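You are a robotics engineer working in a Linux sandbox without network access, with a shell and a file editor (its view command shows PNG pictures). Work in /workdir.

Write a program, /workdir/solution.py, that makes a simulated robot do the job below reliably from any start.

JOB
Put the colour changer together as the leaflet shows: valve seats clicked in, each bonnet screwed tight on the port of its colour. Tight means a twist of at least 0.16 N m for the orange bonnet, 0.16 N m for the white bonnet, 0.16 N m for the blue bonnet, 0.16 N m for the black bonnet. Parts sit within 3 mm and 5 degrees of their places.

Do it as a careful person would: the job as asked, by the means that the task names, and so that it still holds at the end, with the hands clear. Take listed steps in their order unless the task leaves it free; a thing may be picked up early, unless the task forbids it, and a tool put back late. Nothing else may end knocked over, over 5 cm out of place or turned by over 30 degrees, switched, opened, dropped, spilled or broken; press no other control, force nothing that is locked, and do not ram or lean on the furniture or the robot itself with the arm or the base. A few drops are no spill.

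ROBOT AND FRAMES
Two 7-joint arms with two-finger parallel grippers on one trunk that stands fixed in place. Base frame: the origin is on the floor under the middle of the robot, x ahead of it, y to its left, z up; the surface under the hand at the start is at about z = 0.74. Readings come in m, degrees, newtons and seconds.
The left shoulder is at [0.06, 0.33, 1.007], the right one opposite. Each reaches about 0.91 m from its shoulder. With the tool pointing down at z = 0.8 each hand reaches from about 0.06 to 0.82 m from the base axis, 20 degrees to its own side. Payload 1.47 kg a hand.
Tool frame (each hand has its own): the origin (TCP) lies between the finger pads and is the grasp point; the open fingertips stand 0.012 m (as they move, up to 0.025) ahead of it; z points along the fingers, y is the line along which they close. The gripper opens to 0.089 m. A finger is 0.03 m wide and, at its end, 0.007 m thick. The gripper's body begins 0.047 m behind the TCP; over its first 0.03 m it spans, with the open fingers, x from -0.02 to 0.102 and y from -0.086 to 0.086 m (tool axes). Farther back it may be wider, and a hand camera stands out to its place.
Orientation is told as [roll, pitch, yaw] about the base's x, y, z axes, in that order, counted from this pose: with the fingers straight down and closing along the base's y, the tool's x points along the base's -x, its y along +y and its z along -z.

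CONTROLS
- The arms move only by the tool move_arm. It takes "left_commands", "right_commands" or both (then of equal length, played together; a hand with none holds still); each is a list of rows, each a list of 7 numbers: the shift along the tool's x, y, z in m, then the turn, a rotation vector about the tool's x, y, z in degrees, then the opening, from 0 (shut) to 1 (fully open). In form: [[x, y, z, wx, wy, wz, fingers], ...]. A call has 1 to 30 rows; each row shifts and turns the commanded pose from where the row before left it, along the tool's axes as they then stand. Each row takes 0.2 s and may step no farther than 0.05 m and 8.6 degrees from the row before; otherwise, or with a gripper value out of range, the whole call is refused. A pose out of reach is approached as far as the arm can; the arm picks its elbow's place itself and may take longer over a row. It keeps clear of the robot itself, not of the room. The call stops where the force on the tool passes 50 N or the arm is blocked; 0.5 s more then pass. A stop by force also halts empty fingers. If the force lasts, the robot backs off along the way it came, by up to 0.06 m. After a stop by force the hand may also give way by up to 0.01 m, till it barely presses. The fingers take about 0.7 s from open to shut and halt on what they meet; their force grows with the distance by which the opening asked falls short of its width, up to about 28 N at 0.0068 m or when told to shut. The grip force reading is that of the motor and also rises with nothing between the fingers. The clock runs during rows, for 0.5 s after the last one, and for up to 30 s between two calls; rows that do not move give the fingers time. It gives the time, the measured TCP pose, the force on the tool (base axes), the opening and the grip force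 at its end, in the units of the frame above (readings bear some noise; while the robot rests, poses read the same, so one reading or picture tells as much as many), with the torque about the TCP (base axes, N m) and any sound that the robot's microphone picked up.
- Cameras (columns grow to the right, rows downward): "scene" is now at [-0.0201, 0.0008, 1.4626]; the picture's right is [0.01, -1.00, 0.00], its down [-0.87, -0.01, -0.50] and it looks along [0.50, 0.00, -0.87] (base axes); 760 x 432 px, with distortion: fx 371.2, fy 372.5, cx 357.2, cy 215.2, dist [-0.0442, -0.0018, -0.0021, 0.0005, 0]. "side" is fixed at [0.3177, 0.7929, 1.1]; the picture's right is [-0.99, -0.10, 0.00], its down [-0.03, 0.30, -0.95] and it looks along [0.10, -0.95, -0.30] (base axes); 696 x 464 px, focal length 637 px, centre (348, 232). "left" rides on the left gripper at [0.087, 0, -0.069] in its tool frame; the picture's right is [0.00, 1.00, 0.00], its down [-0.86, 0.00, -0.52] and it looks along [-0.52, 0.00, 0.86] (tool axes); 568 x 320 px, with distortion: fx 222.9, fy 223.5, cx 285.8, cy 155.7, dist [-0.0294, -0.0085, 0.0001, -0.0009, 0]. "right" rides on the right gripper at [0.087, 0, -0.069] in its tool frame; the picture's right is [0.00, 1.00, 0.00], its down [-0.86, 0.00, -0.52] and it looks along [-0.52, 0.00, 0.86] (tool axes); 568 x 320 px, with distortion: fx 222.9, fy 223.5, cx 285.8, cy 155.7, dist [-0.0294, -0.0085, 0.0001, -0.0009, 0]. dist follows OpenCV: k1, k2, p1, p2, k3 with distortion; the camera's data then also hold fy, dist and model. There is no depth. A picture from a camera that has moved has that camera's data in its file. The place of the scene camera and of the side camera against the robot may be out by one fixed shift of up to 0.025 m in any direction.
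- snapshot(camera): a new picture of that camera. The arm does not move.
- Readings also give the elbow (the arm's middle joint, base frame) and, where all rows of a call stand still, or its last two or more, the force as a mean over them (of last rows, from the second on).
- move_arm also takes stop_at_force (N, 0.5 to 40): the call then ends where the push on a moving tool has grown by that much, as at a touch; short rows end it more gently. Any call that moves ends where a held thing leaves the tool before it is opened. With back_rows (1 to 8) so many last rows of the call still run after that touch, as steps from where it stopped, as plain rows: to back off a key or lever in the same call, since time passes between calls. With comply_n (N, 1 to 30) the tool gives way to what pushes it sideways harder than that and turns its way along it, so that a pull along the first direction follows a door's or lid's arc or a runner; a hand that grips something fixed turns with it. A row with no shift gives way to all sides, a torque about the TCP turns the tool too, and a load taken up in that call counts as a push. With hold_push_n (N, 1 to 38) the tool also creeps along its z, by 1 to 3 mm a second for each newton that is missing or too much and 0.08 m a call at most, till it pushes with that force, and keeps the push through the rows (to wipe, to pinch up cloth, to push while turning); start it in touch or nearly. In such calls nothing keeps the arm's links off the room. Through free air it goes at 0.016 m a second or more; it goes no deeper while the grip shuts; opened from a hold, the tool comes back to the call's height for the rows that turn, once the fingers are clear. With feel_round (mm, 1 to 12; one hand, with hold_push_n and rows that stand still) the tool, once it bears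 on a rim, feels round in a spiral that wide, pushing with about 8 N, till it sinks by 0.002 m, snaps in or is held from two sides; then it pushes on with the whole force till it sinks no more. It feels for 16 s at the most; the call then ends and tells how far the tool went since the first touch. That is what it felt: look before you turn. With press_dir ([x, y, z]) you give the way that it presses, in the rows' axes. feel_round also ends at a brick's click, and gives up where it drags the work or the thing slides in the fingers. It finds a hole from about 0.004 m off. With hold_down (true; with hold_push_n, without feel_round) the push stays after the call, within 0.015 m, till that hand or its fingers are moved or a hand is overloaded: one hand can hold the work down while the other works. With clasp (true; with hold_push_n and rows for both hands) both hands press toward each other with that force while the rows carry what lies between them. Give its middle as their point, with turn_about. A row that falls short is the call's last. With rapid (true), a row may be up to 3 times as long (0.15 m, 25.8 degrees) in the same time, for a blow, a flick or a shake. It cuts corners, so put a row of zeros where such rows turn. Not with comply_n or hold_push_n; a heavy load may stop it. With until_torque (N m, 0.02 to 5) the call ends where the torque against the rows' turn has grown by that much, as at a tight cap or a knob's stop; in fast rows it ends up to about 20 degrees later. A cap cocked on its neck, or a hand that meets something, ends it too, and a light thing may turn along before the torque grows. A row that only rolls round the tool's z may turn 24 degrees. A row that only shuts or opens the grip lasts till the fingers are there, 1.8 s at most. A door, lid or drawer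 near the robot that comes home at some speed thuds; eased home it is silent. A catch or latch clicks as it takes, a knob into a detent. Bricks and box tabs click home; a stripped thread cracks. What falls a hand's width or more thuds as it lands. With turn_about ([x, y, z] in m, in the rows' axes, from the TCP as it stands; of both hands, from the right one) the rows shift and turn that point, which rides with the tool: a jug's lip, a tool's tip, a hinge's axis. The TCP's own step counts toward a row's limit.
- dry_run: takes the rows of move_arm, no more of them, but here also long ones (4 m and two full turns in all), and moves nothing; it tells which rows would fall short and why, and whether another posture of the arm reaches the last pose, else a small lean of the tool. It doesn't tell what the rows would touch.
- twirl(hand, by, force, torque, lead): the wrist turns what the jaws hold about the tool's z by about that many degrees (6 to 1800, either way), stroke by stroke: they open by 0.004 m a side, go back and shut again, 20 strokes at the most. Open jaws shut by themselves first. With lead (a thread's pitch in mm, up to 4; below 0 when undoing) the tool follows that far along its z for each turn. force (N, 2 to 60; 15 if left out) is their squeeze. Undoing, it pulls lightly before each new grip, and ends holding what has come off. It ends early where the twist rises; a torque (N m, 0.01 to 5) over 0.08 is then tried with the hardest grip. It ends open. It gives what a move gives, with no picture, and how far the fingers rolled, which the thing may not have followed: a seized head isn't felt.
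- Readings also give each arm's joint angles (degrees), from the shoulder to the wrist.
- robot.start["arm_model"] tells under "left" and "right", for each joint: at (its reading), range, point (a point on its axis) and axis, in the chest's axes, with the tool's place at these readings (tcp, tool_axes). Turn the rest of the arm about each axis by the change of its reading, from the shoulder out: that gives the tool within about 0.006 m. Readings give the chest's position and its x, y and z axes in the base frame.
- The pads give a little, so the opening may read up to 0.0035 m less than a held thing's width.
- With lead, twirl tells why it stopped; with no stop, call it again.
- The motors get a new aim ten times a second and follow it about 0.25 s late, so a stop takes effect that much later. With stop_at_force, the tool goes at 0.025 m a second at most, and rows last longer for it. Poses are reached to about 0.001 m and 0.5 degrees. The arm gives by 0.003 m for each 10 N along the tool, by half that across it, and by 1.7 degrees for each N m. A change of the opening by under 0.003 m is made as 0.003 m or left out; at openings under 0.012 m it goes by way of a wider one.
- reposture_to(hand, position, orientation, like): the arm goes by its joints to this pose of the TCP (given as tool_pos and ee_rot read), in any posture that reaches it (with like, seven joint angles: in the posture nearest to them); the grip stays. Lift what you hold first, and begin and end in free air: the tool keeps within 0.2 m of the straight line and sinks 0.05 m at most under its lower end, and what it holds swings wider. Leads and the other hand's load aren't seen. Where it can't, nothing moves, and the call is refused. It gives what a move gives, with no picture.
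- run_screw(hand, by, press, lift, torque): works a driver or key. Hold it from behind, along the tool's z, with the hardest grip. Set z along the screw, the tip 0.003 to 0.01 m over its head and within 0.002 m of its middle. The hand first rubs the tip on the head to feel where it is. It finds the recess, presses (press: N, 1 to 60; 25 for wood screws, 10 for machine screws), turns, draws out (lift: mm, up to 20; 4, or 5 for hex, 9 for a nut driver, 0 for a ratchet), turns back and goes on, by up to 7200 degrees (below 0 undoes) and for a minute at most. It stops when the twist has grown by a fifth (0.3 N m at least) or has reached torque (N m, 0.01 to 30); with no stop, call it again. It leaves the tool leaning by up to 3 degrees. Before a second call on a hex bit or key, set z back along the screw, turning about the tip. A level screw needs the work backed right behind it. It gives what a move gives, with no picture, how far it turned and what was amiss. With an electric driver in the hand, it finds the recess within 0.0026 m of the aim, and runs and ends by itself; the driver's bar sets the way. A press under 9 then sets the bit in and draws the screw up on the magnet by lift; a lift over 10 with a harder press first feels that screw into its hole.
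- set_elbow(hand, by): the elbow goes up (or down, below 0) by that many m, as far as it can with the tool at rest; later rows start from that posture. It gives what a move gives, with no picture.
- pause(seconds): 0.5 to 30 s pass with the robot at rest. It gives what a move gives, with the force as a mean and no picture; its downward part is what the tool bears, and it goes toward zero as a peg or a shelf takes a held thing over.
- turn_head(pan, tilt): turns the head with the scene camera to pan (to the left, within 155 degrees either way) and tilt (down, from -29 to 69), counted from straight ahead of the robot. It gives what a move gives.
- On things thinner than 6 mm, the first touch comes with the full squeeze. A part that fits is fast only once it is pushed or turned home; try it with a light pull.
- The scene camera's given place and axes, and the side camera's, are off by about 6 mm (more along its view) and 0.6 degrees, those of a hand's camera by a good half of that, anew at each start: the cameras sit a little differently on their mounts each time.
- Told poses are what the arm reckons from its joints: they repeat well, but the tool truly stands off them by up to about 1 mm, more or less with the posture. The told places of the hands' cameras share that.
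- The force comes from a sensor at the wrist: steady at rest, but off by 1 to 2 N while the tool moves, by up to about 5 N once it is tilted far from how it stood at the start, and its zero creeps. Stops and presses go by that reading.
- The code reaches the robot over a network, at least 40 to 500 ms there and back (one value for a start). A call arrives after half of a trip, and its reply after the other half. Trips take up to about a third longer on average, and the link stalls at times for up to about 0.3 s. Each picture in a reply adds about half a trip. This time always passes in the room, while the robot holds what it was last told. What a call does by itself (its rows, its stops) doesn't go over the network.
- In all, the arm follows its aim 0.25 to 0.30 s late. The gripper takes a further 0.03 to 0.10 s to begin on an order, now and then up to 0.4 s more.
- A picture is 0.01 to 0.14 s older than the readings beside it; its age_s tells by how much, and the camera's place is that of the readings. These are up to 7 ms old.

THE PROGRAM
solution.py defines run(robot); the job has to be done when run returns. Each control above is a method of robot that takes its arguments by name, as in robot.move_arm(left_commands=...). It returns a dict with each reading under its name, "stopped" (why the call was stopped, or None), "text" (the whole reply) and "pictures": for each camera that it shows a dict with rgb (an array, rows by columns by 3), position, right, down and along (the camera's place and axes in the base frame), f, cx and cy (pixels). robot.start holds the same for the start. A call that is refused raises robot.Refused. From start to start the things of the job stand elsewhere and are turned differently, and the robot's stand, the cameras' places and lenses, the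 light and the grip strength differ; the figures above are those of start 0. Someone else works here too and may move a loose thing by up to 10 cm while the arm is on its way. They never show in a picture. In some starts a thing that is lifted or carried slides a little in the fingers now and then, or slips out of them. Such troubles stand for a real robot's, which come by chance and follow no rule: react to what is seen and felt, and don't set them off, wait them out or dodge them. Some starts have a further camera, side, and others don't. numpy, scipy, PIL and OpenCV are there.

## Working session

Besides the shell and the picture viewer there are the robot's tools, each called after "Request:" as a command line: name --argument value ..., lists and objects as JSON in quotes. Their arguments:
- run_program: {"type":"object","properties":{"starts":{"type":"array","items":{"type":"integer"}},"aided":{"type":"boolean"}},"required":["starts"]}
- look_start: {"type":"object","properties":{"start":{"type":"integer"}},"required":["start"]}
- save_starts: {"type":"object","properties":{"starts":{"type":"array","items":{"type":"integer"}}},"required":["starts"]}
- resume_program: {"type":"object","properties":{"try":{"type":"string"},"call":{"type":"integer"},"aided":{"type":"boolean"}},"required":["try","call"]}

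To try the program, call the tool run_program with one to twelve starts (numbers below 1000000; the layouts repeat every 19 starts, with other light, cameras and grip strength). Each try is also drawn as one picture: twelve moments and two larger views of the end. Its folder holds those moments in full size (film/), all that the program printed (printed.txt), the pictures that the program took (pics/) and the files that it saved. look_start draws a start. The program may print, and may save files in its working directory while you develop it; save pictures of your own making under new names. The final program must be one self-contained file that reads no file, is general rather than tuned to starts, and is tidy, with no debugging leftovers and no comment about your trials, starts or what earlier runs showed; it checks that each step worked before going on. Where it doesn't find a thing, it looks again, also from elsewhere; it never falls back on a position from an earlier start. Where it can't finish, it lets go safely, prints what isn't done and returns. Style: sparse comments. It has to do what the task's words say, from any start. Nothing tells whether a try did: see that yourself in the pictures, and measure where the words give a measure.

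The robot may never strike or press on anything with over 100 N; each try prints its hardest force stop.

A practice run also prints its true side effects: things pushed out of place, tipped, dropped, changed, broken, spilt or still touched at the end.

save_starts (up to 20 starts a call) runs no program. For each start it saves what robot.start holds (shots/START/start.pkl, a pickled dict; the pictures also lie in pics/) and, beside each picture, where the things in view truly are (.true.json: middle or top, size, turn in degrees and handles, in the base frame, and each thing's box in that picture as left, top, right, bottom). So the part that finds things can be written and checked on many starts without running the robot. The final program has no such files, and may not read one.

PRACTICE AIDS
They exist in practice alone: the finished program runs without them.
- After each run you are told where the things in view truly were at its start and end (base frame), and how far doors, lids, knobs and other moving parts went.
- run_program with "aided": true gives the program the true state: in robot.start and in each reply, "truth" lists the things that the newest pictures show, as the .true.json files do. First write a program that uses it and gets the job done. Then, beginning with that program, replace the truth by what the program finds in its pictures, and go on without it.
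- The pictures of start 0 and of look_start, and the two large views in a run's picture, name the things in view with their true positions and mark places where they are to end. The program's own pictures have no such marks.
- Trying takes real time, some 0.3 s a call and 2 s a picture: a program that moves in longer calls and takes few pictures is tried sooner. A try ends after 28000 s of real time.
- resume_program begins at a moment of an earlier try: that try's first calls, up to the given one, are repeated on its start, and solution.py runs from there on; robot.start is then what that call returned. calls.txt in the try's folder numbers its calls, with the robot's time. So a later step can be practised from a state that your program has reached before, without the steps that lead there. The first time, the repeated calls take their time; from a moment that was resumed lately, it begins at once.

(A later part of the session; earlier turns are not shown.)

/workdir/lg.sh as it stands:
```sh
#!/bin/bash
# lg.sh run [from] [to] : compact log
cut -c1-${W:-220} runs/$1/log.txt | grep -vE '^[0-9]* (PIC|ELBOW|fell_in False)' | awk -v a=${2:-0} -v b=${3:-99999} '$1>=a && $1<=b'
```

```bash
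cd /workdir; cat src/50_world.py logw.py; ls runs/022_start31; W=200 ./lg.sh 022_start23 0 420 | tail -60
```

```text
# ---------------------------------------------------------------- what is where

MANIFOLD_BOXES = (((-0.041, -0.146, -0.048), (0.041, 0.146, -0.039)), ((-0.025, -0.125, -0.048), (0.025, 0.125, 0)),
                  ((0, -0.1, -0.048), (0.04, 0.1, -0.018)))
FITTING_BOX = (0.025, -0.008, -0.034), (0.042, 0.008, -0.018)
STAND_BOX = (-0.045, -0.075, -0.01), (0.045, 0.075, 0)
SLEEVES, PEGS = (np.array([[x, y, 0] for y in (-0.05, 0, 0.05)]) for x in (0.024, -0.024))
STAND_POSTS = np.concatenate([SLEEVES, PEGS])
GOOD_MATCH = 0.3


def box_distance(points, low, high):
    out = np.maximum(np.subtract(low, points), points - high)
    return np.linalg.norm(np.maximum(out, 0), axis=1) + np.minimum(out.max(1), 0)


def cylinder_distance(points, centre, axis, radius, half):
    offset = points - centre
    along = offset @ axis
    out, beyond = np.sqrt(np.maximum((offset ** 2).sum(1) - along ** 2, 0)) - radius, np.abs(along) - half
    return np.hypot(np.maximum(out, 0), np.maximum(beyond, 0)) + np.minimum(np.maximum(out, beyond), 0)


def part_points(part, grow=0.0):
    rims = [circle(12) * (r * MM + grow) + UP * (z * MM + np.sign(z) * grow)
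            for low, high, r, _, _ in part.kind.tubes for z in (low, high)]
    return np.concatenate(rims) @ frame(part.axis, heading(0)).T + part.centre


class World:
    def __init__(self):
        self.manifold = self.leaflet = self.stand = None
        self.loose = []
        self.fitted = {port: [] for port in PORTS}
        self.bench_edge = self.bare_cells = None
        self.last_seen = {}
        self.phantoms = []      # (kind, place) of sightings that a closer look or a grasp disproved

    def home(self, kind, port):
        return Part(kind, self.manifold.port(port) * [1, 1, 0] + UP * (TABLE + kind.home * MM), UP)

    def shift(self, by):
        for thing in filter(None, [self.manifold, self.leaflet, self.stand, *self.loose]):
            thing.centre = thing.centre + by
        self.bench_edge, self.bare_cells = self.bench_edge + by[:2], self.bare_cells + by

    def fitted_parts(self):
        return [self.home(kind, port) for port, kinds in self.fitted.items() for kind in kinds]

    def missing(self, kind):
        return kind.count - sum(kind in kinds for kinds in self.fitted.values())

    def unfound(self, kind):
        return self.missing(kind) - sum(part.kind is kind for part in self.loose)

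    def leaflet_distance(self, points):
        x, y, z = self.leaflet.local(points).T
        return np.max([z * np.sin(LEAFLET_LEAN) - x * np.cos(LEAFLET_LEAN), np.abs(y) - 0.21, z - 0.265, x - 0.2], 0)

    def room(self, points, skip=None):
        """Each point's distance from everything on the bench but one part."""
        return self.distance(points, [part for part in self.loose if part is not skip])

    def distance(self, points, parts):
        """Each point's distance from the manifold, the leaflet, the stand, the robot and some parts."""
        room = self.leaflet_distance(points) - 8 * MM
        robot_side = np.maximum(points[:, 0] - 0.18, points[:, 2] - TABLE - 0.06)
        room = np.minimum(room, robot_side + 0.02 * (points[:, 0] > 0.18))
        low = points[:, 2] < TABLE + 0.14
        p = points[low]
        if not len(p):
            return room
        near = [box_distance(self.manifold.local(p), *box) for box in MANIFOLD_BOXES]
        cylinders = [(self.manifold.port(port), UP, 13.5 * MM, NECK_TOP - BLOCK_TOP) for port in PORTS]
        cylinders += [(q.centre, q.axis, q.kind.radius + MM, q.kind.half) for q in parts + self.fitted_parts()]
        if self.stand:
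            near.append(box_distance(self.stand.local(p), *STAND_BOX))
            cylinders += [(post, UP, 6 * MM, 24 * MM) for post in self.stand.world(SLEEVES)]
            cylinders += [(post, UP, 3.5 * MM, 10 * MM) for post in self.stand.world(PEGS)]
        first, last = p.min(0) - 0.08, p.max(0) + 0.08
        near += [cylinder_distance(p, *c) for c in cylinders if (c[0] > first).all() and (c[0] < last).all()]
        room[low] = np.minimum(room[low], np.min(near, 0))
        return room

    def floors(self, point):
        """The heights of the level surfaces that may carry a part seen at a point."""
        surfaces = [(self.manifold, *box) for box in MANIFOLD_BOXES[:2]] + [(self.stand, *STAND_BOX)] * bool(self.stand)
        floors = [TABLE]
        for fixture, low, high in surfaces:
            inside = (np.array(high[:2]) - np.abs(fixture.local(point)[:2])).min()
            if inside > -0.012:
                floors = floors * int(inside < 0.015) + [fixture.centre[2] + high[2]]
        return floors

    def on_bench(self, points):
        normals = unit(np.roll(self.bench_edge, -1, 0) - self.bench_edge) @ [[0, 1], [-1, 0]]
        return ((points[..., None, :2] - self.bench_edge) * normals).sum(-1).min(-1)

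    def paint_manifold(self, view, mask):
        for box in MANIFOLD_BOXES:
            view.cover(mask, self.manifold.world(box_corners(*box)), 1)

    def paint_ports(self, view, mask):
        for port in PORTS:
            neck = self.manifold.port(port) + 13.5 * MM * circle(12)
            view.cover(mask, np.concatenate([neck, neck + UP * (NECK_TOP - BLOCK_TOP)]), 1)
            view.cover(mask, self.manifold.world(box_corners(*FITTING_BOX) + [0, PORTS[port], 0]), 1)
        for part in self.fitted_parts():
            view.cover(mask, part_points(part, 1.5 * MM), 1)

    def work_area(self, view):
        """The pixels in which a loose part may show."""
        rows, columns = np.mgrid[:view.height:4, :view.width:4]
        ground = view.on_level(np.stack([columns, rows], -1) + 1.5, TABLE + 0.015).reshape(-1, 3)
        beside = self.manifold.local(ground)
        inside = ((self.on_bench(ground) > -0.012) & (self.leaflet_distance(ground) > 0.008)
                  & (np.abs(beside[:, 1]) < 0.48) & (beside[:, 0] < 0.12))
        area = cv2.resize(inside.reshape(rows.shape).astype(np.float32), None, fx=4, fy=4,
                          interpolation=cv2.INTER_NEAREST)
        return area[:view.height, :view.width] * view.clear

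    def on_posts(self, view, kind):
        """Needles in the stand's sleeves, or springs on its pegs."""
        posts, rise, hidden = (SLEEVES, 22 * MM, 23 * MM) if kind is NEEDLE else (PEGS, 10 * MM, -1 * MM)
        found = []
        for post in self.stand.world(posts):
            if lookup(view.clear, view.pixels(post[None] + UP * rise))[0]:
                part = refine(Part(kind, post + UP * rise, UP, sunk_to=STAND_TOP + hidden), [view])
                found += [part] * int(np.linalg.norm((part.centre - post)[:2]) < 6 * MM)
        return found

    def detect(self, view, wanted, least, close=True):
        """Up to so many parts of each kind that a picture shows besides the known ones, the surest first."""
        taken = np.zeros_like(view.clear)
        self.paint_ports(view, taken)
        if not close:
            self.paint_manifold(view, taken)
        for part in self.loose:
            view.cover(taken, part_points(part), 1)
        allowed = self.work_area(view) * (1 - taken)
        candidates = []
        for kind, count in wanted.items():
            for uv in seeds(view, kind, allowed, count + 4):
                floors = {floor for z in (TABLE, BLOCK_TOP) for floor in self.floors(view.on_level(uv, z + 0.012))
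                          if (floor > TABLE + 0.03) == (z > TABLE)} or {TABLE}
                candidates += search(view, kind, uv, [pose for floor in floors for pose in rests(kind, floor)])[:1]
            if self.stand and kind in (NEEDLE, SPRING):
                candidates += self.on_posts(view, kind)
        found = []
        for part in sorted(candidates, key=lambda p: -p.merit - 6 * p.kind.half):
            body = np.zeros_like(taken)
            view.cover(body, part_points(part), 1)
            if (part.score > least - 0.1 * (part.sunk_to > 0) and (body * taken).sum() < 0.45 * body.sum()
                    and self.may_be_at(part) and not view.on_stripe(part)
                    and all(k is not part.kind or np.linalg.norm(p - part.centre) > 0.012 for k, p in self.phantoms)
                    and sum(p.kind is part.kind for p in found) < wanted[part.kind]):
                taken = np.maximum(taken, body)
                found.append(part)
        return found

    def may_be_at(self, part, skip=None):
        twins = [p for p in self.loose if p.kind is part.kind and p is not skip and not p.doubtful]
        return bool(part.sunk_to) or (
            self.on_bench(part.centre) > -0.005 and self.distance(part.centre[None], twins)[0] > -2 * MM
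            and part_points(part)[:, 2].min() > min(self.floors(part.centre)) - 2 * MM)

    def hidden(self, part, eye):
        sight = part.centre + np.outer(np.arange(0.02, 0.12, 0.005), unit(eye - part.centre))
        return self.room(sight, part).min() < 2 * MM

    def track(self, view, part, span=0.013):
        """A known part's place in a close picture, or None where it doesn't show there."""
        turns = (0,) if abs(part.axis[2]) > 0.95 else (0, 0.25, -0.25)
        found = search(view, part.kind, view.pixels(part.centre),
                       [(part.centre[2], spin(UP * turn) @ part.axis) for turn in turns], span, part.sunk_to, 1)
        if found and found[0].score > (0.13 if part.kind is SPRING else 0.2) and self.may_be_at(found[0], part):
            return found[0]
        return None

    def identify(self, views, guess):
        """The pose that explains several close pictures best, for a part near a guess; None if none does."""
        kind = guess.kind
        poses = [pose for floor in self.floors(guess.centre) for pose in rests(kind, floor)]
        options = [p for view in views for p in search(view, kind, view.pixels(guess.centre), poses, 0.013, best=4)]
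        options += [Part(kind, p.centre, -p.axis) for p in options if abs(p.axis[2]) < 0.3 and kind is not SPRING]
        if self.stand and kind in (NEEDLE, SPRING):
            options += [p for p in self.on_posts(views[0], kind) if np.linalg.norm(p.centre - guess.centre) < 0.02]
        options = [refine(p, views) for p in options]
        options = sorted((p for p in options if self.may_be_at(p, guess)), key=lambda p: -p.merit)
        if not options:
            return None
        best = options[0]
        askew = max((refine(p, views, free=1) for p in options[:4]), key=lambda p: p.score * self.may_be_at(p, guess))
        if askew.score > 1.2 * best.score and self.may_be_at(askew, guess):
            best = askew
        if kind in BONNETS.values() and abs(best.axis[2]) < 0.3 and end_shade(best, views) < -0.1:
            best = refine(Part(kind, best.centre, -best.axis), views)
        return best if best.score > 0.22 else None

    def doubt(self, part):
        if not part.doubtful and not part.sunk_to:
            part.doubtful, self.last_seen[part.kind] = True, part.centre

    def forget(self, part, phantom=False):
        self.loose = [p for p in self.loose if p is not part]
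        self.phantoms += [(part.kind, part.centre)] * phantom
        if not part.doubtful:
            self.last_seen[part.kind] = part.centre

    def update(self, view, target):
        """Follows the stand and the target's neighbours in a close picture, and drops those that are gone."""
        if self.stand:
            stand = settle(view, stand_outline, self.stand, (6, 3, 2))
            if stand.score > GOOD_MATCH and lookup(view.clear, view.pixels(stand.world(STAND_POSTS))).sum() > 3:
                self.stand = stand
        for part in list(self.loose):
            if (part is not target and np.linalg.norm(part.centre - view.place) < 0.3
                    and lookup(view.clear, view.pixels(part_points(part, 4 * MM))).min() > 0.5):
                if lookup(view.gate(BENCH, 1.3), view.pixels(part_points(part, -3 * MM))).mean() > 0.75:
                    self.forget(part)
                elif np.linalg.norm(part.centre - target.centre) < 0.1 and not self.hidden(part, view.place):
                    seen = self.track(view, part)
                    if seen and seen.score > GOOD_MATCH:
                        part.centre, part.axis = seen.centre, seen.axis
                    elif not seen or seen.score < 0.24:
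                        self.doubt(part)

    def find_leaflet(self, view):
        guess = Fixture(self.manifold.world([0.1, 0, TABLE - BLOCK_TOP]), self.manifold.yaw)
        view.clear, clear = view.clear.copy(), view.clear
        hidden = np.zeros_like(clear)
        self.paint_manifold(view, hidden)
        self.paint_ports(view, hidden)
        view.clear *= 1 - hidden
        leaflet = settle(view, leaflet_outline, scan(view, leaflet_outline, guess, 0.14, np.arange(-30, 31, 2), 2.6))
        view.clear = clear
        self.leaflet = leaflet

    def find_stand(self, view):
        step = 4 * MM
        pale, cells = top_view(view, WHITE, STAND_TOP, step)
        flat = cells.reshape(-1, 3)
        usable = ((self.on_bench(flat) > 0) & (self.leaflet.local(flat)[:, 0] < -0.01)
                  & (box_distance(self.manifold.local(flat) * [1, 1, 0], (-0.04, -0.14, -1), (0.1, 0.14, 1)) > 0))
        patch = cv2.blur(pale * usable.reshape(pale.shape), (19, 19))
        guess = Fixture(cells[np.unravel_index(patch.argmax(), patch.shape)], 0.0)
        stand = settle(view, stand_outline, scan(view, stand_outline, guess, 0.06, np.arange(-90, 90, 4), 2.6))
        if stand.score < 0.2:
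            return
        if self.stand:
            stand.yaw += np.pi * round((self.stand.yaw - stand.yaw) / np.pi)
            for part in self.loose:
                if part.sunk_to:
                    part.centre = stand.world(self.stand.local(part.centre))
            self.stand = stand
        else:
            fits = []
            for self.stand in (stand, stand.nudged(np.array([0, 0, 0, np.pi]))):
                fits.append((sum(p.score for p in self.on_posts(view, NEEDLE)), self.stand))
            self.stand = max(fits, key=lambda fit: fit[0])[1]

    def find_bench(self, view):
        step = 4 * MM
        bench, cells = top_view(view, BENCH, TABLE, step)
        bench = cv2.morphologyEx((cv2.blur(bench, (3, 3)) > 0.5).astype(np.uint8), cv2.MORPH_OPEN, np.ones((3, 3)))
        count, labels, stats, _ = cv2.connectedComponentsWithStats(cv2.dilate(bench, np.ones((7, 7))))
        bench *= labels == 1 + stats[1:, cv2.CC_STAT_AREA].argmax()
        hull = cv2.convexHull(cells[bench > 0][:, :2].astype(np.float32))
        self.bench_edge = cv2.approxPolyDP(hull, 3 * MM, True)[:, 0].astype(float)
        return bench, cells

    def take_survey(self, view):
        """Everything on the bench, from a picture of the whole of it."""
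        if self.leaflet is None:
            self.find_leaflet(view)
        bench, cells = self.find_bench(view)
        self.find_stand(view)
        for part in list(self.loose):
            if lookup(view.gate(BENCH, 1.3), view.pixels(part_points(part, -3 * MM))).mean() > 0.85:
                self.forget(part)
        self.loose += self.detect(view, {kind: self.unfound(kind) for kind in KINDS if self.unfound(kind) > 0},
                                  0.22, close=False)
        known = np.zeros_like(view.clear)
        for part in self.loose:
            view.cover(known, part_points(part, 8 * MM), 1)
        bare = ((bench > 0) | (lookup(known, view.pixels(cells)) > 0.5)).astype(np.uint8)
        bare = cv2.morphologyEx(bare, cv2.MORPH_CLOSE, np.ones((6, 6)))
        space = cv2.distanceTransform(np.pad(bare, 1), cv2.DIST_L2, 5)[1:-1, 1:-1] * 4 * MM
        self.bare_cells = cells[::3, ::3][space[::3, ::3] > 0.035]


# ======== dev wrapper (not part of the solution)
import pickle,time,traceback,sys,re
np.set_printoptions(precision=1,suppress=True,linewidth=200)
_run=run
DROP={}; DROPLEN=.3; LAST=99
#OPT
del STEPS[LAST:]
def run(robot):
    rng=np.random.default_rng(int(robot.start['pictures']['scene']['rgb'].sum())); D=[]; LOG=open('log.txt','w'); st={'t':0,'job':None,'truth':None}
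    def log(*a): print(f"{st['t']:.0f}",*a,file=LOG,flush=True)
    def caller(): return '/'.join(f.name for f in traceback.extract_stack()[:-2] if hasattr(Job,f.name) and f.name not in('assemble','fit','picture','hand_picture','hover','go'))
    class R:
        def __getattr__(s,n): return getattr(robot,n)
        def snapshot(s,camera):
            r=robot.snapshot(camera=camera); J=st['job']; a=[x for x in J.arms if x.side==camera]; pic=dict(r['pictures'][camera])
            pic['rgb']=cv2.imencode('.png',pic['rgb'])[1]; st['truth']=r.get('truth')
            D.append(dict(cam=camera,tag=caller(),t=st['t'],pic=pic,truth=r.get('truth'),world=pickle.dumps(wstate(J.world)),
              **(dict(p=a[0].pose.place,R=a[0].pose.axes,w=a[0].width,err=a[0].mount_error,held=a[0].held and (a[0].held.kind.name,a[0].held.centre,a[0].held.axis)) if a else {})))
            log(f'PIC{len(D)-1}',caller()); return r
        def move_arm(s,**k):
            side='left' if 'left_commands' in k else 'right'; arm=[a for a in st['job'].arms if a.side==side][0]; rows=k[side+'_commands']
            if arm.held and st.get('grip') is None: st['grip']=1; st['fuse']=rng.uniform(.02,DROPLEN) if rng.uniform()<DROP.get(arm.held.kind.name.split()[-1],0) else 9e9
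            if not arm.held: st['grip']=None
            if arm.held and len(k)==1:
                for i,row in enumerate(rows):
                    st['fuse']-=np.linalg.norm(row[:3])
                    if st['fuse']<0:
                        st['fuse']=9e9; o=arm.held.width/.089+.09; robot.move_arm(**{side+'_commands':rows[:i+1]+[[0]*6+[o]]*3}); k={side+'_commands':[[0]*7]}; log('TESTDROP'); break
            r=robot.move_arm(**k); st['t']=r['time_s']
            if caller().endswith('tighten'): st.setdefault('tw',[]).append(r[side+'_wrist_torque'][2])
            o={a:b for a,b in k.items() if 'commands' not in a and a!='press_dir'}
            if o or r['stopped'] or r.get('heard'):
                x=[f'{kk[-22:]}={v}' for kk,v in r.items() if 'touch' in kk or 'reach' in kk or 'felt' in kk or 'feel' in kk]
                log(' ',caller().split('/')[-1],side[0],*[f'{a[:5]}={b}' for a,b in o.items()],np.array(r[side+'_tool_pos'])*1000,'F',np.array(r[side+'_ft_force']),'tz',r[side+'_wrist_torque'][2],'w',r[side+'_gripper_width'],re.sub(r'stopped in row|\([a-z]* hand\)|; the commanded.*|the force on the tool changed by as much as was asked|and bears again, or is held from two sides','',str(r['stopped'] or ''))[:110],r.get('heard') or '',*x)
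            return r
        def set_elbow(s,**k):
            a=[a for a in st['job'].arms if a.side==k['hand']][0]; r=robot.set_elbow(**k); log('ELBOW',a.joints[2],r[k['hand']+'_joint angles'][2],(r[k['hand']+'_tool_pos']-a.pose.place)*1000,round(r['time_s']-st['t'],1),r['stopped'] or ''); st['t']=r['time_s']; return r
        def dry_run(s,**k):
            r=robot.dry_run(**k)
            if 'every row' not in r['text']: log('DRY',r['text'][:200])
            return r
        def reposture_to(s,**k):
            log('REPOSTURE',k['hand'])
            try: return robot.reposture_to(**k)
            except robot.Refused as e: log('REF',e); raise
    def wstate(W):
        f=lambda x: x and (x.centre,x.yaw)
        return dict(manifold=f(W.manifold),leaflet=f(W.leaflet),stand=f(W.stand),edge=W.bench_edge,loose=[(p.kind.name,p.centre,p.axis,p.sunk_to) for p in W.loose],fitted={k:[x.name for x in v] for k,v in W.fitted.items()})
    def terr(p):
        T=[t for t in st['truth'] or [] if t['name']==p.kind.name]
        if not T: return ''
        t=min(T,key=lambda t:np.linalg.norm(t['centre']-p.centre)); return f"err {(p.centre-t['centre'])*1000} tilt {p.tilt:.0f}/{t['tilt']}"
    def desc(x):
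        if isinstance(x,Part): return f'<{x.kind.name} {x.centre*1000} t{x.tilt:.0f} s{x.score:.2f} {terr(x)}>'
        if isinstance(x,Move): return f'<move {x.arm.side} sl{x.grip.slant} L{int(x.grip.lengthwise)} op{x.opening*1000:.0f} port{int(x.into_port)} short{x.short*1000:.0f} c{x.cost:.1f} roll {x.arm.roll(x.take):.0f}>{x.arm.roll(x.put):.0f} put{x.put.place*1000} {desc(x.part)}>'
        if isinstance(x,Kind): return x.name
        if isinstance(x,(tuple,list)): return ' '.join(map(desc,x))
        if isinstance(x,(float,np.floating)): return f'{x:.4f}'
        return str(x) if isinstance(x,(str,bool,type(None))) else ''
    def wrap(obj,name,after=None):
        f=getattr(obj,name)
        def g(*a,**k):
            try: r=f(*a,**k)
            except Exception as e: log('EXC',name,repr(e)); raise
            log(name,after(r,*a) if after else desc(r)); return r
        setattr(obj,name,g)
    init=Job.__init__
    def ini(s,r): init(s,r); st['job']=s
    Job.__init__=ini
    for n in ('prepare','examine','enter','feel_top','turn_bonnet','fell_in'): wrap(Job,n)
    wrap(Job,'fit',lambda r,s,k,p:f'DONE {k.name} {p}')
    wrap(Job,'survey',lambda r,s:' '.join(f'{p.kind.name.split()[-1][:3]}{p.score:.2f}' for p in s.world.loose)+f' {s.world.manifold.centre*1000}')
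    wrap(Job,'check_grip',lambda r,s,a:desc(a.held.part(a.pose)))
    wrap(World,'detect'); wrap(Job,'tighten',lambda r,*a:f"{r} {st.pop('tw',[])}")
    wrap(World,'forget',lambda r,s,p,*a:desc(p)+caller()) if 0 else 0
    wrap(sys.modules[__name__] if __name__ in sys.modules and hasattr(sys.modules[__name__],'end_shade') else type('x',(),{'end_shade':0}),'end_shade')
    try: _run(R())
    except Exception: traceback.print_exc(file=sys.stdout); log(traceback.format_exc())
    finally:
        log('END cpu',time.process_time()); pickle.dump(D,open('data.pkl','wb'))
calls.txt
data.pkl
film
film.png
log.txt
pics
printed.txt
solution.py
94   feel_top l hold_=8 [640.5 152.8 840.4] F [-3.   1.8  9. ] tz -0.01 w 0.0  
96 feel_top 0.0041
106   feel_top l stop_=3 [639.3 153.4 840.6] F [-0.3  0.4  0.7] tz 0.01 w 0.0  14 :  
110   feel_top l hold_=8 [640.1 153.2 840.4] F [-2.2  1.4  7.4] tz -0.01 w 0.0  
111 feel_top 0.0041
118   feel_top l stop_=3 [639.5 152.9 840.5] F [-0.4  0.5  0.6] tz 0.01 w 0.0  15 :  
122   feel_top l hold_=8 [639.5 152.7 840.4] F [-2.7  1.5  8.7] tz 0.0 w 0.0  
124 feel_top 0.0041
133   pick l stop_=5 [639.3 152.9 827.5] F [-0.3  0.  -0.1] tz 0.0 w 0.0467  
146   set_down l stop_=3 [555.6 262.9 777.6] F [-0.1  0.3  0.6] tz 0.0 w 0.0227  
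162 examine <valve seat [555.7 262.7 750.3] t0 s0.40 err [ 1.7  0.7 -1.7] tilt 0/0>
162 prepare <move left sl0 L0 op34 port1 short0 c0.6 roll 188>182 put[639.3 153.1 829. ] <valve seat [555.7 262.7 750.3] t0 s0.00 err [ 1.7  0.7 -1.7] tilt 0/0>>
168   pick l stop_=5 [555.2 263.3 778.6] F [-0.5  0.2 -0.1] tz -0.01 w 0.0339  
174 check_grip <valve seat [564.5 152.7 764.8] t0 s0.00 err [ 1.5  0.7 -2.2] tilt 0/0>
184   enter l stop_=4 [640.  153.6 829.4] F [-0.4  0.3  0.3] tz 0.0 w 0.0227  16 :  
184 enter 0.0004
193   feel_top l stop_=3 [639.4 152.6 840.9] F [-0.5  0.1  0.8] tz 0.0 w 0.0  14 :  
197   feel_top l hold_=8 [639.5 152.5 840.7] F [-4.4  1.4  8.3] tz 0.01 w 0.0  
198 feel_top 0.0044
207   feel_top l stop_=3 [639.1 153.  841. ] F [-0.3  0.2  0.4] tz 0.0 w 0.0  13 :  
211   feel_top l hold_=8 [639.9 152.8 840.6] F [-3.1  1.4  8.8] tz 0.0 w 0.0  
212 feel_top 0.0043
220   feel_top l stop_=3 [640.1 153.3 840.9] F [-0.2  0.2  0.4] tz -0.01 w 0.0  14 :  
224   feel_top l hold_=8 [640.4 152.9 840.7] F [-3.7  0.8  7.9] tz -0.01 w 0.0  
226 feel_top 0.0044
232   pick l stop_=5 [639.4 152.4 827.4] F [-0.4  0.   0. ] tz 0.0 w 0.0467  
244   set_down l stop_=3 [554.3 262.9 777.9] F [-0.4  0.1  0.7] tz -0.01 w 0.0227  
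258 examine <valve seat [554.3 263.1 750.6] t0 s0.40 err [ 1.3  0.1 -1.4] tilt 0/0>
258 prepare <move left sl0 L0 op34 port1 short0 c0.7 roll 53>47 put[639.3 153.1 829. ] <valve seat [554.3 263.1 750.6] t0 s0.00 err [ 1.3  0.1 -1.4] tilt 0/0>>
265   pick l stop_=5 [554.7 263.4 779.1] F [-0.1  0.  -0.1] tz -0.01 w 0.0344  
270 check_grip <valve seat [564.7 152.5 765.3] t0 s0.00 err [ 2.7  0.5 -1.7] tilt 0/1>
278   enter l stop_=4 [639.  153.9 836.6] F [ 0.5  1.8 -0.8] tz -0.01 w 0.0227  12 :  
278 enter 0.0074
292   feel_top l stop_=3 [639.3 153.2 840.9] F [-0.2  0.1  0.6] tz -0.01 w 0.0  14 :  
296   feel_top l hold_=8 [639.8 152.8 840.7] F [-4.4  1.6  8.4] tz 0.0 w 0.0  
297 feel_top 0.0044
303   feel_top l stop_=3 [639.8 153.1 840.7] F [-0.5  0.2  0.7] tz -0.01 w 0.0  14 :  
307   feel_top l hold_=8 [639.8 152.9 840.5] F [-2.8  1.3  7.4] tz -0.01 w 0.0  
308 feel_top 0.0042
314   feel_top l stop_=3 [639.4 153.  840.7] F [-0.5  0.3  0.7] tz -0.01 w 0.0  13 :  
318   feel_top l hold_=8 [639.9 152.8 840.5] F [-4.7  1.7  8.5] tz 0.0 w 0.0  
320 feel_top 0.0042
325   pick l stop_=5 [639.5 153.1 828.1] F [-0.2  0.3  0. ] tz -0.01 w 0.0472  
335   set_down l stop_=3 [556.1 263.9 778.5] F [-0.3  0.1  0.9] tz 0.0 w 0.0211  
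350 examine <valve seat [556.3 263.9 750.4] t0 s0.40 err [ 1.3 -0.1 -1.6] tilt 0/0>
350 prepare <move left sl0 L0 op34 port1 short0 c0.6 roll 188>182 put[639.3 153.1 829. ] <valve seat [556.3 263.9 750.4] t0 s0.00 err [ 1.3 -0.1 -1.6] tilt 0/0>>
358   pick l stop_=5 [556.2 264.4 779.1] F [-0.2  0.3  0.4] tz -0.01 w 0.0344  
363 check_grip <valve seat [564.5 152.4 765. ] t0 s0.00 err [ 1.5  0.4 -2. ] tilt 0/0>
371   enter l stop_=4 [639.5 152.7 838.1] F [-0.4  0.6  0.2] tz -0.01 w 0.0211  12 :  
375   enter l hold_=8 feel_=5 [638.7 153.6 829.1] F [-0.4  0.6  2.5] tz 0.0 w 0.0211  10 : it sank    since the first touch=[-0.0008, 0.0007, -0.009]
375 enter -0.0000
384   feel_top l stop_=3 [639.8 152.9 840.8] F [-0.5  0.2  1.2] tz -0.01 w 0.0  14 :  
388   feel_top l hold_=8 [640.1 152.8 840.7] F [-2.3  1.3  7.9] tz -0.01 w 0.0  
389 feel_top 0.0044
398   feel_top l stop_=3 [639.3 152.5 840.9] F [0.  0.3 1.4] tz 0.0 w 0.0  14 :  
402   feel_top l hold_=8 [640.3 152.2 840.8] F [-1.9  1.1  8. ] tz -0.01 w 0.0  
403 feel_top 0.0045
412   feel_top l stop_=3 [639.5 152.5 841.1] F [-0.1  0.1  1.4] tz -0.01 w 0.0  15 :  
416   feel_top l hold_=8 [639.8 152.5 840.9] F [-4.1  1.6  8.9] tz -0.02 w 0.0  
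418 feel_top 0.0046
```

```bash
cd /workdir; cat runs/022_start26/printed.txt; W=230 ./lg.sh 022_start26 0 99999 | grep -nE "spring|DONE|EXC|DRY|REPOS" | cut -c1-240 | head -70
```

```text
Setback with the valve seat for the white port: the fingers shut to 0 mm instead of on the valve seat
Setback with the valve spring for the blue port: the valve spring slipped out of the left hand
Setback with the orange bonnet for the orange port: the left hand did not get there: out of reach
The colour changer is put together.
14:109 fit DONE valve seat orange
18:132 REPOSTURE left
28:177 fit DONE valve seat white
37:215 fit DONE valve seat blue
45:250 fit DONE piston needle orange
53:285 fit DONE piston needle white
61:326 fit DONE piston needle blue
62:328 prepare <move left sl0 L0 op26 port1 short0 c1.4 roll 308>302 put[638.8 153.5 857.5] <valve spring [482.1   5.9 759.1] t1 s0.49 err [ 1.1  1.9 -0.9] tilt 1/0>>
64:343 check_grip <valve spring [564.1 153.7 818.9] t4 s0.00 err [ 0.1  2.7 -0.1] tilt 4/1>
70:365 fit DONE valve spring orange
71:368 prepare <move left sl0 L0 op26 port1 short0 c1.4 roll 311>307 put[638.6  91.5 857.5] <valve spring [485.8 -43.7 759.4] t0 s0.48 err [-0.2  2.3 -0.6] tilt 0/0>>
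73:379 check_grip <valve spring [564.4  90.2 800.9] t0 s0.00 err [ 0.4  1.2 -1.1] tilt 0/1>
78:397 fit DONE valve spring white
79:400 prepare <move left sl0 L0 op26 port1 short0 c1.4 roll 314>312 put[638.5  29.5 857.5] <valve spring [491.1 -93.5 759.6] t0 s0.48 err [ 1.1  2.5 -0.4] tilt 0/0>>
82:413 EXC enter Setback('the valve spring slipped out of the left hand')
83:421 detect <valve spring [548.    0.2 750. ] t0 s0.47 err [  1.    2.2 -10. ] tilt 0/0>
84:431 examine <valve spring [547.8  -0.9 758.3] t0 s0.42 err [ 0.8  1.1 -1.7] tilt 0/0>
85:437 prepare <move left sl0 L0 op26 port1 short0 c1.6 roll 184>177 put[638.5  29.5 857.5] <valve spring [548.6  -2.  758.2] t0 s0.47 err [ 1.6  0.  -1.8] tilt 0/0>>
87:448 check_grip <valve spring [562.8  30.9 797.5] t0 s0.00 err [ 0.8  0.9 -1.5] tilt 0/1>
92:465 fit DONE valve spring blue
100:497 fit DONE paint strainer black
106:534 REPOSTURE left
116:592 EXC enter Setback('the left hand did not get there: out of reach')
137:782 fit DONE orange bonnet orange
159:993 fit DONE white bonnet white
181:1203 fit DONE blue bonnet blue
203:1416 fit DONE black bonnet black
```

```bash
cd /workdir; grep -nE "force|108|passed" runs/022_start31/log.txt | cut -c1-260 | head; cat runs/022_start31/printed.txt; head -5 runs/022_start31/calls.txt | cut -c1-300; grep -n -iE "10[0-9]\.?[0-9]* N|force on" runs/022_start31/calls.txt | cut -c1-300 | head
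```

```text
28:108 PIC9 advance/prepare/locate/look
29:108 prepare <move left sl0 L0 op34 port1 short0 c0.6 roll 61>59 put[587.8  41.7 829. ] <valve seat [403.3 -20.8 752.1] t0 s0.38 err [-0.7  0.2  0.1] tilt 0/0>>
30:108 ELBOW 27.4 27.4 [0.1 0.  0. ] 2.2 
146:585   feel_top l hold_=37 [595.6 -25.9 867.6] F [ 0.2 -0.1  4.2] tz 0.01 w 0.0  8 : the force on the tool passed its limit at 108 N (the readings are from after the stop) 
226:1080   turn_bonnet l until=0.08 [587.8  41.7 855. ] F [-1.3 -0.6 -0.1] tz -0.09 w 0.0349  25 : the torque grew by the amount asked 
227:1083 turn_bonnet 1056.3536
Setback with the valve seat for the white port: the fingers shut to 0 mm instead of on the valve seat
The colour changer is put together.
1 0.3 s dry_run
2 5.4 s move_arm
3 7.0 s set_elbow
4 7.5 s dry_run
5 12.0 s move_arm
```

```bash
cd /workdir; sed -n 133,165p runs/022_start31/log.txt | cut -c1-260; echo ------; W=260 ./lg.sh 022_start26 495 640; grep -E "^(58|59)[0-9] " runs/022_start26/log.txt | cut -c1-260
```

```text
526 PIC28 advance/prepare/locate/look
526 prepare <move left sl0 L0 op26 port1 short0 c1.5 roll 267>274 put[587.7 -20.3 857.5] <valve spring [ 399.8 -188.5  759.7] t0 s0.50 err [ 0.8  1.5 -0.3] tilt 0/0>>
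536   pick l stop_=5 [ 399.9 -189.   785.4] F [ 0.3 -0.1  0.6] tz 0.0 w 0.0256  
542 PIC29 advance/enter/check_grip
542 check_grip <valve spring [511.5 -22.4 800.6] t0 s0.00 err [-0.5 -1.4 -2.4] tilt 0/0>
552   enter l stop_=4 [590.1 -18.1 865.8] F [ 0.1 -0.1  0.9] tz 0.0 w 0.0147  11 :  
555   enter l hold_=8 feel_=5 [591.2 -18.8 865.4] F [0.2 0.1 1.1] tz 0.0 w 0.0147  10 : it sank    since the first touch=[0.0007, -0.0004, -0.0003]
556 PIC30 advance/enter/check_grip
556 check_grip <valve spring [590.1 -22.5 870.9] t0 s0.00 err [-0.9 -1.5 -2.1] tilt 0/0>
566   enter l stop_=4 [589.8 -16.7 865.7] F [0.1 0.  1. ] tz 0.0 w 0.0147  11 :  
571   enter l hold_=8 feel_=5 [587.6 -18.2 858.5] F [ 0.1 -0.2  1.9] tz 0.0 w 0.0147  10 : it sank  pop  since the first touch=[-0.0027, -0.0011, -0.007]
571 enter -0.0013
582   feel_top l stop_=3 [588.4 -20.6 867.5] F [0.4 0.1 1.4] tz 0.01 w 0.0  16 :  
585   feel_top l hold_=37 [595.6 -25.9 867.6] F [ 0.2 -0.1  4.2] tz 0.01 w 0.0  8 : the force on the tool passed its limit at 108 N (the readings are from after the stop) 
586 feel_top 0.0018
593   feel_top l stop_=3 [587.7 -20.7 867.7] F [0.  0.  0.9] tz 0.0 w 0.0  15 :  
597   feel_top l hold_=37 [594.  -24.9 866.7] F [-5.8  4.2 36.7] tz 0.0 w 0.0  
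599   feel_top l [589.6 -21.2 896.5] F [ 0.2 -0.1  0.4] tz 0.0 w 0.0  snap
599 feel_top 0.0009
610   feel_top l stop_=3 [587.9 -20.9 866.2] F [ 0.4 -0.1  1.4] tz 0.0 w 0.0  17 :  
614   feel_top l hold_=37 [590.8 -23.1 866.5] F [-12.3   8.1  37.9] tz 0.01 w 0.0  
616 feel_top 0.0007
616 fit DONE valve spring blue
616 fell_in False
620 PIC31 advance/prepare/locate/look
620 prepare <move left sl0 L0 op29 port1 short0 c0.0 roll 269>263 put[587.5 -82.3 851. ] <paint strainer [ 354.6 -158.   765.6] t0 s0.41 err [-0.4  0.  -0.4] tilt 0/0>>
630   pick l stop_=5 [ 354.6 -156.9  801.7] F [ 0.3 -0.2  0.8] tz 0.0 w 0.0288  
636 PIC32 advance/enter/check_grip
636 check_grip <paint strainer [512.  -82.8 813.3] t0 s0.00 err [0.  0.2 0.3] tilt 0/1>
648   enter l stop_=4 [587.2 -82.7 851.4] F [ 0.9 -0.3  1. ] tz 0.0 w 0.0176  17 :  
648 enter 0.0003
662   feel_top l stop_=3 [588.2 -82.1 864. ] F [0.4 0.2 1.4] tz 0.01 w 0.0  17 :  
664 feel_top -0.0003
------
496   feel_top l stop_=3 [638.5 -32.9 864.2] F [-0.1 -0.4  0.6] tz -0.02 w 0.0  16 :  
497 feel_top -0.0001
497 fit DONE paint strainer black
509 examine <orange bonnet [458.  370.5 757.8] t90 s0.55 err [0.  1.5 0.8] tilt 90/90>
509 prepare <move left sl70 L0 op46 port0 short0 c2.9 roll 353>326 put[482.3 356.5 801.3] <orange bonnet [458.  370.5 757.8] t90 s0.73 err [0.  1.5 0.8] tilt 90/90>>
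517   pick l stop_=5 [426.2 370.7 771.4] F [-0.3 -0.5  0.2] tz 0.01 w 0.0463  
520 check_grip <orange bonnet [458.3 370.2 772.5] t90 s0.00 err [0.3 0.2 0.5] tilt 90/90>
528   set_down l stop_=3 [482.9 357.2 802.7] F [ 1.5 -0.3  0.1] tz 0.05 w 0.0348  12 :  
534 REPOSTURE left
538 prepare <move left sl0 L0 op46 port1 short0 c0.2 roll 310>317 put[638.8 153.5 853.4] <orange bonnet [470.2 365.1 769. ] t0 s0.00 err [-0.8  1.1 -1. ] tilt 0/0>>
546   pick l stop_=5 [470.4 364.8 805.3] F [-0.2 -0.2  0. ] tz -0.02 w 0.0461  
550 check_grip <orange bonnet [564.6 155.1 823.9] t0 s0.00 err [-0.4  2.1  3.9] tilt 0/0>
556   enter l stop_=4 [638.2 154.1 863.2] F [-1.1  1.4  0.3] tz 0.0 w 0.0348  17 :  
573   enter l hold_=8 feel_=5 [637.7 154.3 862.4] F [11.5  5.8  5.1] tz -0.04 w 0.0348    since the first touch=[-0.0004, 0.0001, -0.0009]
574 check_grip <orange bonnet [629.6 149.6 856. ] t1 s0.00 err [-1.4  1.6  5. ] tilt 1/2>
582   enter l stop_=4 [638.3 154.  863.5] F [-1.2  1.9  0.8] tz -0.01 w 0.0348  18 :  
590   enter l hold_=8 feel_=5 [638.  154.  863.1] F [0.2 0.8 0.4] tz -0.01 w 0.0348  10 : it sank    since the first touch=[-0.0003, 0.0001, -0.0005]
591 check_grip <orange bonnet [641.6 153.1 873.3] t2 s0.00 err [-1.4  6.1 13.3] tilt 2/5>
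592 EXC enter Setback('the left hand did not get there: out of reach')
603   set_down l stop_=3 [470.9 363.6 817.2] F [-0.3 -0.5 -0.4] tz -0.01 w 0.0348  24 :  
613 detect <orange bonnet [452.7 342.9 769.4] t0 s0.37 err [ 0.7 -0.1 -0.6] tilt 0/0>
623 examine <orange bonnet [452.3 343.1 768.2] t0 s0.67 err [ 0.3  0.1 -1.8] tilt 0/0>
625 prepare <move left sl0 L0 op46 port1 short0 c0.1 roll 283>287 put[638.8 153.5 853.4] <orange bonnet [452.1 343.1 768. ] t0 s0.37 err [ 0.1  0.1 -2. ] tilt 0/0>>
631   pick l stop_=5 [452.1 343.2 803.1] F [-0.4 -0.3  0.5] tz -0.01 w 0.0463  
636 check_grip <orange bonnet [565.5 154.2 822.3] t0 s0.00 err [ 0.5  1.2 -1.7] tilt 0/0>
582   enter l stop_=4 [638.3 154.  863.5] F [-1.2  1.9  0.8] tz -0.01 w 0.0348  18 :  
590   enter l hold_=8 feel_=5 [638.  154.  863.1] F [0.2 0.8 0.4] tz -0.01 w 0.0348  10 : it sank    since the first touch=[-0.0003, 0.0001, -0.0005]
591 PIC50 advance/enter/check_grip
591 check_grip <orange bonnet [641.6 153.1 873.3] t2 s0.00 err [-1.4  6.1 13.3] tilt 2/5>
592 EXC enter Setback('the left hand did not get there: out of reach')
```

```bash
cd /workdir; cat runs/022_start28/printed.txt | cut -c1-150 | uniq -c; grep -n "DONE white bonnet" runs/022_start28/log.txt; awk '/DONE white bonnet/{f=1} f' runs/022_start28/log.txt | grep -vE "PIC|fell_in" | cut -c1-250 | head -120
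```

```text
      1 Setback with the piston needle for the blue port: the fingers shut to 0 mm instead of on the piston needle
      3 Setback with the blue bonnet for the blue port: the blue bonnet does not screw down tight
      2 Setback with the black bonnet for the black port: the right hand did not get there: out of reach
      2 Setback with the black bonnet for the black port: the right arm can't get there
      1 Setback with the black bonnet for the black port: the right hand did not get there: out of reach
      1 Setback with the black bonnet for the black port: the right arm can't get there
      3 Setback with the black bonnet for the black port: the right hand did not get there: out of reach
      2 Setback with the black bonnet for the black port: the right arm can't get there
      3 Setback with the black bonnet for the black port: the right hand did not get there: out of reach
      1 Stopped: the black bonnet could not be fitted. Not done: black bonnet (black port)
266:1103 fit DONE white bonnet white
1103 fit DONE white bonnet white
1114 ELBOW 22.6 22.6 [ 0.  -0.1 -0.1] 1.4 
1123 examine <blue bonnet [352.2  88.5 756.4] t90 s0.45 err [ 0.2  0.5 -0.6] tilt 90/89>
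1123 prepare <move right sl-45 L0 op46 port0 short0 c0.9 roll 54>82 put[373.7  78.9 798.8] <blue bonnet [352.2  88.5 756.4] t90 s0.73 err [ 0.2  0.5 -0.6] tilt 90/89>>
1132   pick r stop_=5 [341.1 115.5 768.3] F [-0.4  0.3  0.2] tz 0.03 w 0.0457  
1138 check_grip <blue bonnet [352.4  88.7 773.2] t85 s0.00 err [-0.6  0.7  0.2] tilt 85/89>
1148   set_down r stop_=3 [372.   81.5 801.6] F [-0.2  1.   0.2] tz 0.02 w 0.0346  10 :  
1161 ELBOW 29.5 29.5 [0.1 0.2 0.1] 1.4 
1166 examine <blue bonnet [367.6  85.9 767.7] t1 s0.48 err [ 0.6  0.9 -2.3] tilt 1/0>
1166 prepare <move right sl0 L0 op46 port1 short0 c0.2 roll 306>308 put[538.5  30.1 853.4] <blue bonnet [367.6  85.9 767.7] t1 s0.00 err [ 0.6  0.9 -2.3] tilt 1/0>>
1166 ELBOW 47.0 30.0 [-0.2  0.6  0.4] 2.6 
1176   pick r stop_=5 [367.5  86.1 803.7] F [-0.4  0.5  0. ] tz 0.0 w 0.0464  
1179 ELBOW 25.9 25.9 [0.1 0.3 0.4] 1.0 
1181 check_grip <blue bonnet [464.2  30.5 782.4] t0 s0.00 err [ 0.2  1.5 -1.6] tilt 0/1>
1181 ELBOW 21.0 20.9 [ 0.2 -0.5 -0.2] 1.5 
1193   enter r stop_=4 [538.2  30.  857. ] F [-0.5  1.1  0.3] tz 0.02 w 0.0349  23 :  
1193 enter 0.0034
1196 ELBOW 21.5 21.5 [0.1 0.3 0.4] 1.1 
1211   turn_bonnet r until=0.08 [538.1  30.5 856.3] F [0.6 1.4 0.1] tz -0.01 w 0.0346  
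1223 ELBOW 21.4 21.4 [ 0.6 -0.3  0.2] 1.0 
1236   turn_bonnet r until=0.08 [537.7  30.6 855.6] F [-2.9 -0.9  0.7] tz 0.03 w 0.0349  
1240   turn_bonnet r until=0.08 [538.1  30.8 855.3] F [-3.6 -0.4  0.3] tz 0.04 w 0.0349  
1250 ELBOW 22.8 22.8 [ 0.4 -0.4  0. ] 1.0 
1267   turn_bonnet r until=0.08 [538.4  30.4 853.8] F [0.4 1.3 0.1] tz 0.0 w 0.0349  
1276   turn_bonnet r until=0.08 [537.9  30.  853.3] F [ 0.1  1.3 -1.9] tz -0.02 w 0.0349  
1288 ELBOW 22.8 22.7 [ 0.4 -0.5 -0.1] 1.0 
1303   turn_bonnet r until=0.08 [538.   30.2 852.8] F [-3.1  0.   0.2] tz 0.03 w 0.0346  
1305   turn_bonnet r until=0.08 [537.9  30.2 852.7] F [-1.8  0.6  0.3] tz -0.15 w 0.0346  10 : the torque grew by the amount asked 
1308 turn_bonnet 1061.8362
1318   feel_top r stop_=3 [538.5  31.2 873.6] F [-1.   0.6  0.8] tz 0.0 w 0.0  16 :  
1319 feel_top 0.0023
1330   grasp_bonnet r stop_=5 [537.9  30.6 855.5] F [-0.7  0.5  0.2] tz 0.0 w 0.0461  
1340   turn_bonnet r until=0.5 [538.5  30.2 856.9] F [-4.7 -0.2  2.8] tz -0.04 w 0.0346  
1351 ELBOW -25.1 -14.2 [-0.2  0.  -0.1] 1.2 
1362   turn_bonnet r until=0.5 [538.2  30.  857.9] F [-1.5 -0.1  2.4] tz 0.0 w 0.0346  
1381   turn_bonnet r until=0.5 [538.2  30.1 858.6] F [-1.8  0.7  2.4] tz -0.05 w 0.0349  
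1384 turn_bonnet 870.2382
1385 ELBOW 39.6 34.6 [0.1 0.  0. ] 1.1 
1391   feel_top r stop_=3 [538.6  30.3 876.6] F [-0.9  0.5  0.9] tz 0.0 w 0.0  13 :  
1395   feel_top r hold_=8 [538.6  30.4 876.6] F [-1.3 -1.2  6.4] tz 0.02 w 0.0  
1396 feel_top 0.0053
1398 ELBOW 35.5 24.8 [0.  0.1 0.2] 1.2 
1407   grasp_bonnet r stop_=5 [537.6  30.7 858.9] F [-0.5  0.5  0.4] tz 0.01 w 0.0457  
1424   turn_bonnet r until=0.08 [537.9  30.4 857.5] F [0.1 1.2 0.3] tz -0.03 w 0.0349  
1435 ELBOW 24.0 2.6 [-1.   0.6  0. ] 1.3 
1452   turn_bonnet r until=0.08 [537.9  30.7 856.2] F [ 0.1  0.9 -1.9] tz -0.02 w 0.0346  
1475   turn_bonnet r until=0.08 [538.3  31.1 855.2] F [-2.4  1.3  0.4] tz -0.13 w 0.0346  29 : the torque grew by the amount asked 
1478 turn_bonnet 869.3944
1479 ELBOW -49.8 -33.7 [ 0.   0.2 -0.4] 1.3 
1488   feel_top r stop_=3 [538.7  29.8 873.5] F [-0.9  0.3  1.1] tz 0.01 w 0.0  15 :  
1489 feel_top 0.0022
1491 ELBOW -33.4 -23.2 [ 0.5 -0.2  0.4] 1.2 
1498   grasp_bonnet r stop_=5 [538.4  30.  855.5] F [-0.6  0.7  0.4] tz 0.0 w 0.0457  
1506   turn_bonnet r until=0.5 [538.1  29.8 856.5] F [-3.6 -1.2  3.6] tz -0.03 w 0.0349  
1526   turn_bonnet r until=0.5 [538.   30.1 857.6] F [-0.8  0.4  3.1] tz -0.02 w 0.0346  
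1537 ELBOW -20.2 -20.2 [-0.1  0.   0. ] 1.0 
1548   turn_bonnet r until=0.5 [537.7  29.9 858.5] F [-3.5  0.9  3.9] tz -0.03 w 0.0349  
1552 turn_bonnet 870.9158
1553 ELBOW 32.2 18.3 [ 0.  -0.1  0.1] 1.3 
1559   feel_top r stop_=3 [538.1  30.  876.8] F [-0.9  0.3  1.1] tz 0.0 w 0.0  13 :  
1563   feel_top r hold_=8 [538.2  30.2 876.7] F [-3.5 -1.9  7.2] tz -0.02 w 0.0  
1564 feel_top 0.0054
1574   grasp_bonnet r stop_=5 [539.4  30.  858.1] F [-0.6  0.6  0.6] tz 0.01 w 0.0457  
1588   turn_bonnet r until=0.08 [538.   30.5 857. ] F [0.7 3.6 0.6] tz 0.03 w 0.0349  
1613   turn_bonnet r until=0.08 [538.1  30.6 856.2] F [-0.2  4.   0.5] tz 0.04 w 0.0346  
1638   turn_bonnet r until=0.08 [538.1  30.6 855.2] F [-2.2  0.7  0.6] tz -0.12 w 0.0349  29 : the torque grew by the amount asked 
1641 turn_bonnet 869.8731
1642 ELBOW -33.8 -24.4 [-0.1  0.   0.1] 1.2 
1651   feel_top r stop_=3 [538.7  30.2 873.3] F [-0.5  0.6  1.1] tz 0.0 w 0.0  14 :  
1652 feel_top 0.0020
1654 ELBOW -24.1 -24.1 [0. 0. 0.] 1.1 
1660   grasp_bonnet r stop_=5 [538.4  29.3 854.8] F [-0.5  0.6  0.9] tz 0.0 w 0.0457  
1671   turn_bonnet r until=0.5 [538.3  29.9 856.7] F [-0.8  0.   3.6] tz -0.02 w 0.0349  
1681 ELBOW -22.8 -3.7 [ 0.2  0.1 -0.7] 1.4 
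1693   turn_bonnet r until=0.5 [538.4  29.8 857. ] F [-1.4  0.8  3.3] tz -0.01 w 0.0346  
1713   turn_bonnet r until=0.5 [537.8  29.9 858.2] F [-1.2  0.9  0.7] tz 0.02 w 0.0349  
1715 turn_bonnet 870.4290
1717 ELBOW 50.9 5.9 [0.1 0.  0. ] 1.7 
1726   feel_top r stop_=3 [538.4  29.7 876.8] F [-0.8  0.6  1.5] tz 0.02 w 0.0  12 :  
1730   feel_top r hold_=8 [538.5  29.8 876.8] F [-3.2 -1.5  7.2] tz 0.03 w 0.0  
1731 feel_top 0.0055
1739   grasp_bonnet r stop_=5 [538.3  30.3 857.4] F [-0.7  0.6  0.9] tz 0.02 w 0.0457  
1751   turn_bonnet r until=0.08 [538.2  30.7 857.1] F [-3.4  0.1  0.7] tz 0.01 w 0.0349  
1776   turn_bonnet r until=0.08 [538.1  31.4 855.9] F [-3.3  2.7  0.7] tz 0.04 w 0.0346  
1801   turn_bonnet r until=0.08 [538.   31.  855.7] F [-0.7  1.8  0.7] tz -0.1 w 0.0349  29 : the torque grew by the amount asked 
1804 turn_bonnet 869.7734
1805 ELBOW -45.6 -22.1 [-0.5  0.4  0.2] 1.4 
1813   feel_top r stop_=3 [538.6  30.  873.6] F [-0.8  0.6  1.1] tz 0.01 w 0.0  15 :  
1814 feel_top 0.0023
1815 ELBOW -21.9 -21.9 [0. 0. 0.] 1.1 
1823   grasp_bonnet r stop_=5 [538.5  29.9 855.6] F [-0.8  0.9  0.5] tz 0.01 w 0.0457  
1831   turn_bonnet r until=0.5 [537.8  30.1 856.8] F [-4.1 -0.3  3. ] tz -0.02 w 0.0349  
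1851   turn_bonnet r until=0.5 [538.5  30.3 857.7] F [-1.9  0.6  2.5] tz -0.01 w 0.0346  
1861 ELBOW -20.6 -20.6 [-0.2  0.4  0.2] 1.1 
1873   turn_bonnet r until=0.5 [538.6  30.1 858.1] F [-4.9 -1.2  3.5] tz -0.02 w 0.0349  
1876 turn_bonnet 869.8726
1878 ELBOW 31.7 18.8 [0.1 0.  0.2] 1.3 
1886   feel_top r stop_=3 [538.4  30.1 876.7] F [-0.6  0.7  1.2] tz 0.02 w 0.0  12 :  
1890   feel_top r hold_=8 [538.4  30.1 876.7] F [-3.2 -1.7  7.3] tz 0.01 w 0.0  
1891 feel_top 0.0054
1894 ELBOW 20.6 20.6 [0.  0.1 0.1] 1.1 
1902   feel_top r stop_=3 [538.2  30.3 876.8] F [-0.9  0.5  1.4] tz 0.02 w 0.0  13 :  
1904 feel_top 0.0055
1905 ELBOW 20.5 20.5 [ 0.   0.  -0.1] 1.1 
1910   grasp_bonnet r stop_=5 [538.4  30.2 858.8] F [-0.6  0.6  1. ] tz 0.03 w 0.0461  
1924   turn_bonnet r until=0.08 [538.2  30.5 857.2] F [-3.   0.4  0.9] tz -0.02 w 0.0349  
1947   turn_bonnet r until=0.08 [538.3  30.8 856.7] F [-3.   2.5  0.7] tz 0.05 w 0.0346  
1958 ELBOW 20.4 20.4 [ 0.1 -0.1  0.1] 1.0 
1974   turn_bonnet r until=0.08 [538.2  30.5 855.8] F [-1.6  0.2  0.5] tz -0.09 w 0.0349  29 : the torque grew by the amount asked 
1977 turn_bonnet 869.9526
1978 ELBOW -32.1 -19.4 [ 0.  -0.1 -0.8] 1.2 
1988   feel_top r stop_=3 [538.3  30.  873.4] F [-0.8  0.6  1.3] tz 0.03 w 0.0  15 :  
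1989 feel_top 0.0021
1997   grasp_bonnet r stop_=5 [538.5  30.1 854.9] F [-0.5  0.8  0.7] tz 0.02 w 0.0457  
2006   turn_bonnet r until=0.5 [537.8  29.9 856.7] F [-4.6 -1.2  3.1] tz -0.02 w 0.0349  
2026   turn_bonnet r until=0.5 [538.5  29.8 857.7] F [-1.4  0.4  3.2] tz 0.01 w 0.0346  
2047   turn_bonnet r until=0.5 [537.5  30.  858.7] F [-3.6  0.8  3.8] tz -0.02 w 0.0349  
2051 turn_bonnet 870.2087
2052 ELBOW 37.1 27.3 [ 0.1 -0.1  0.2] 1.2 
2058   feel_top r stop_=3 [538.6  30.1 876.5] F [-0.6  0.8  1.3] tz 0.02 w 0.0  13 :  
```

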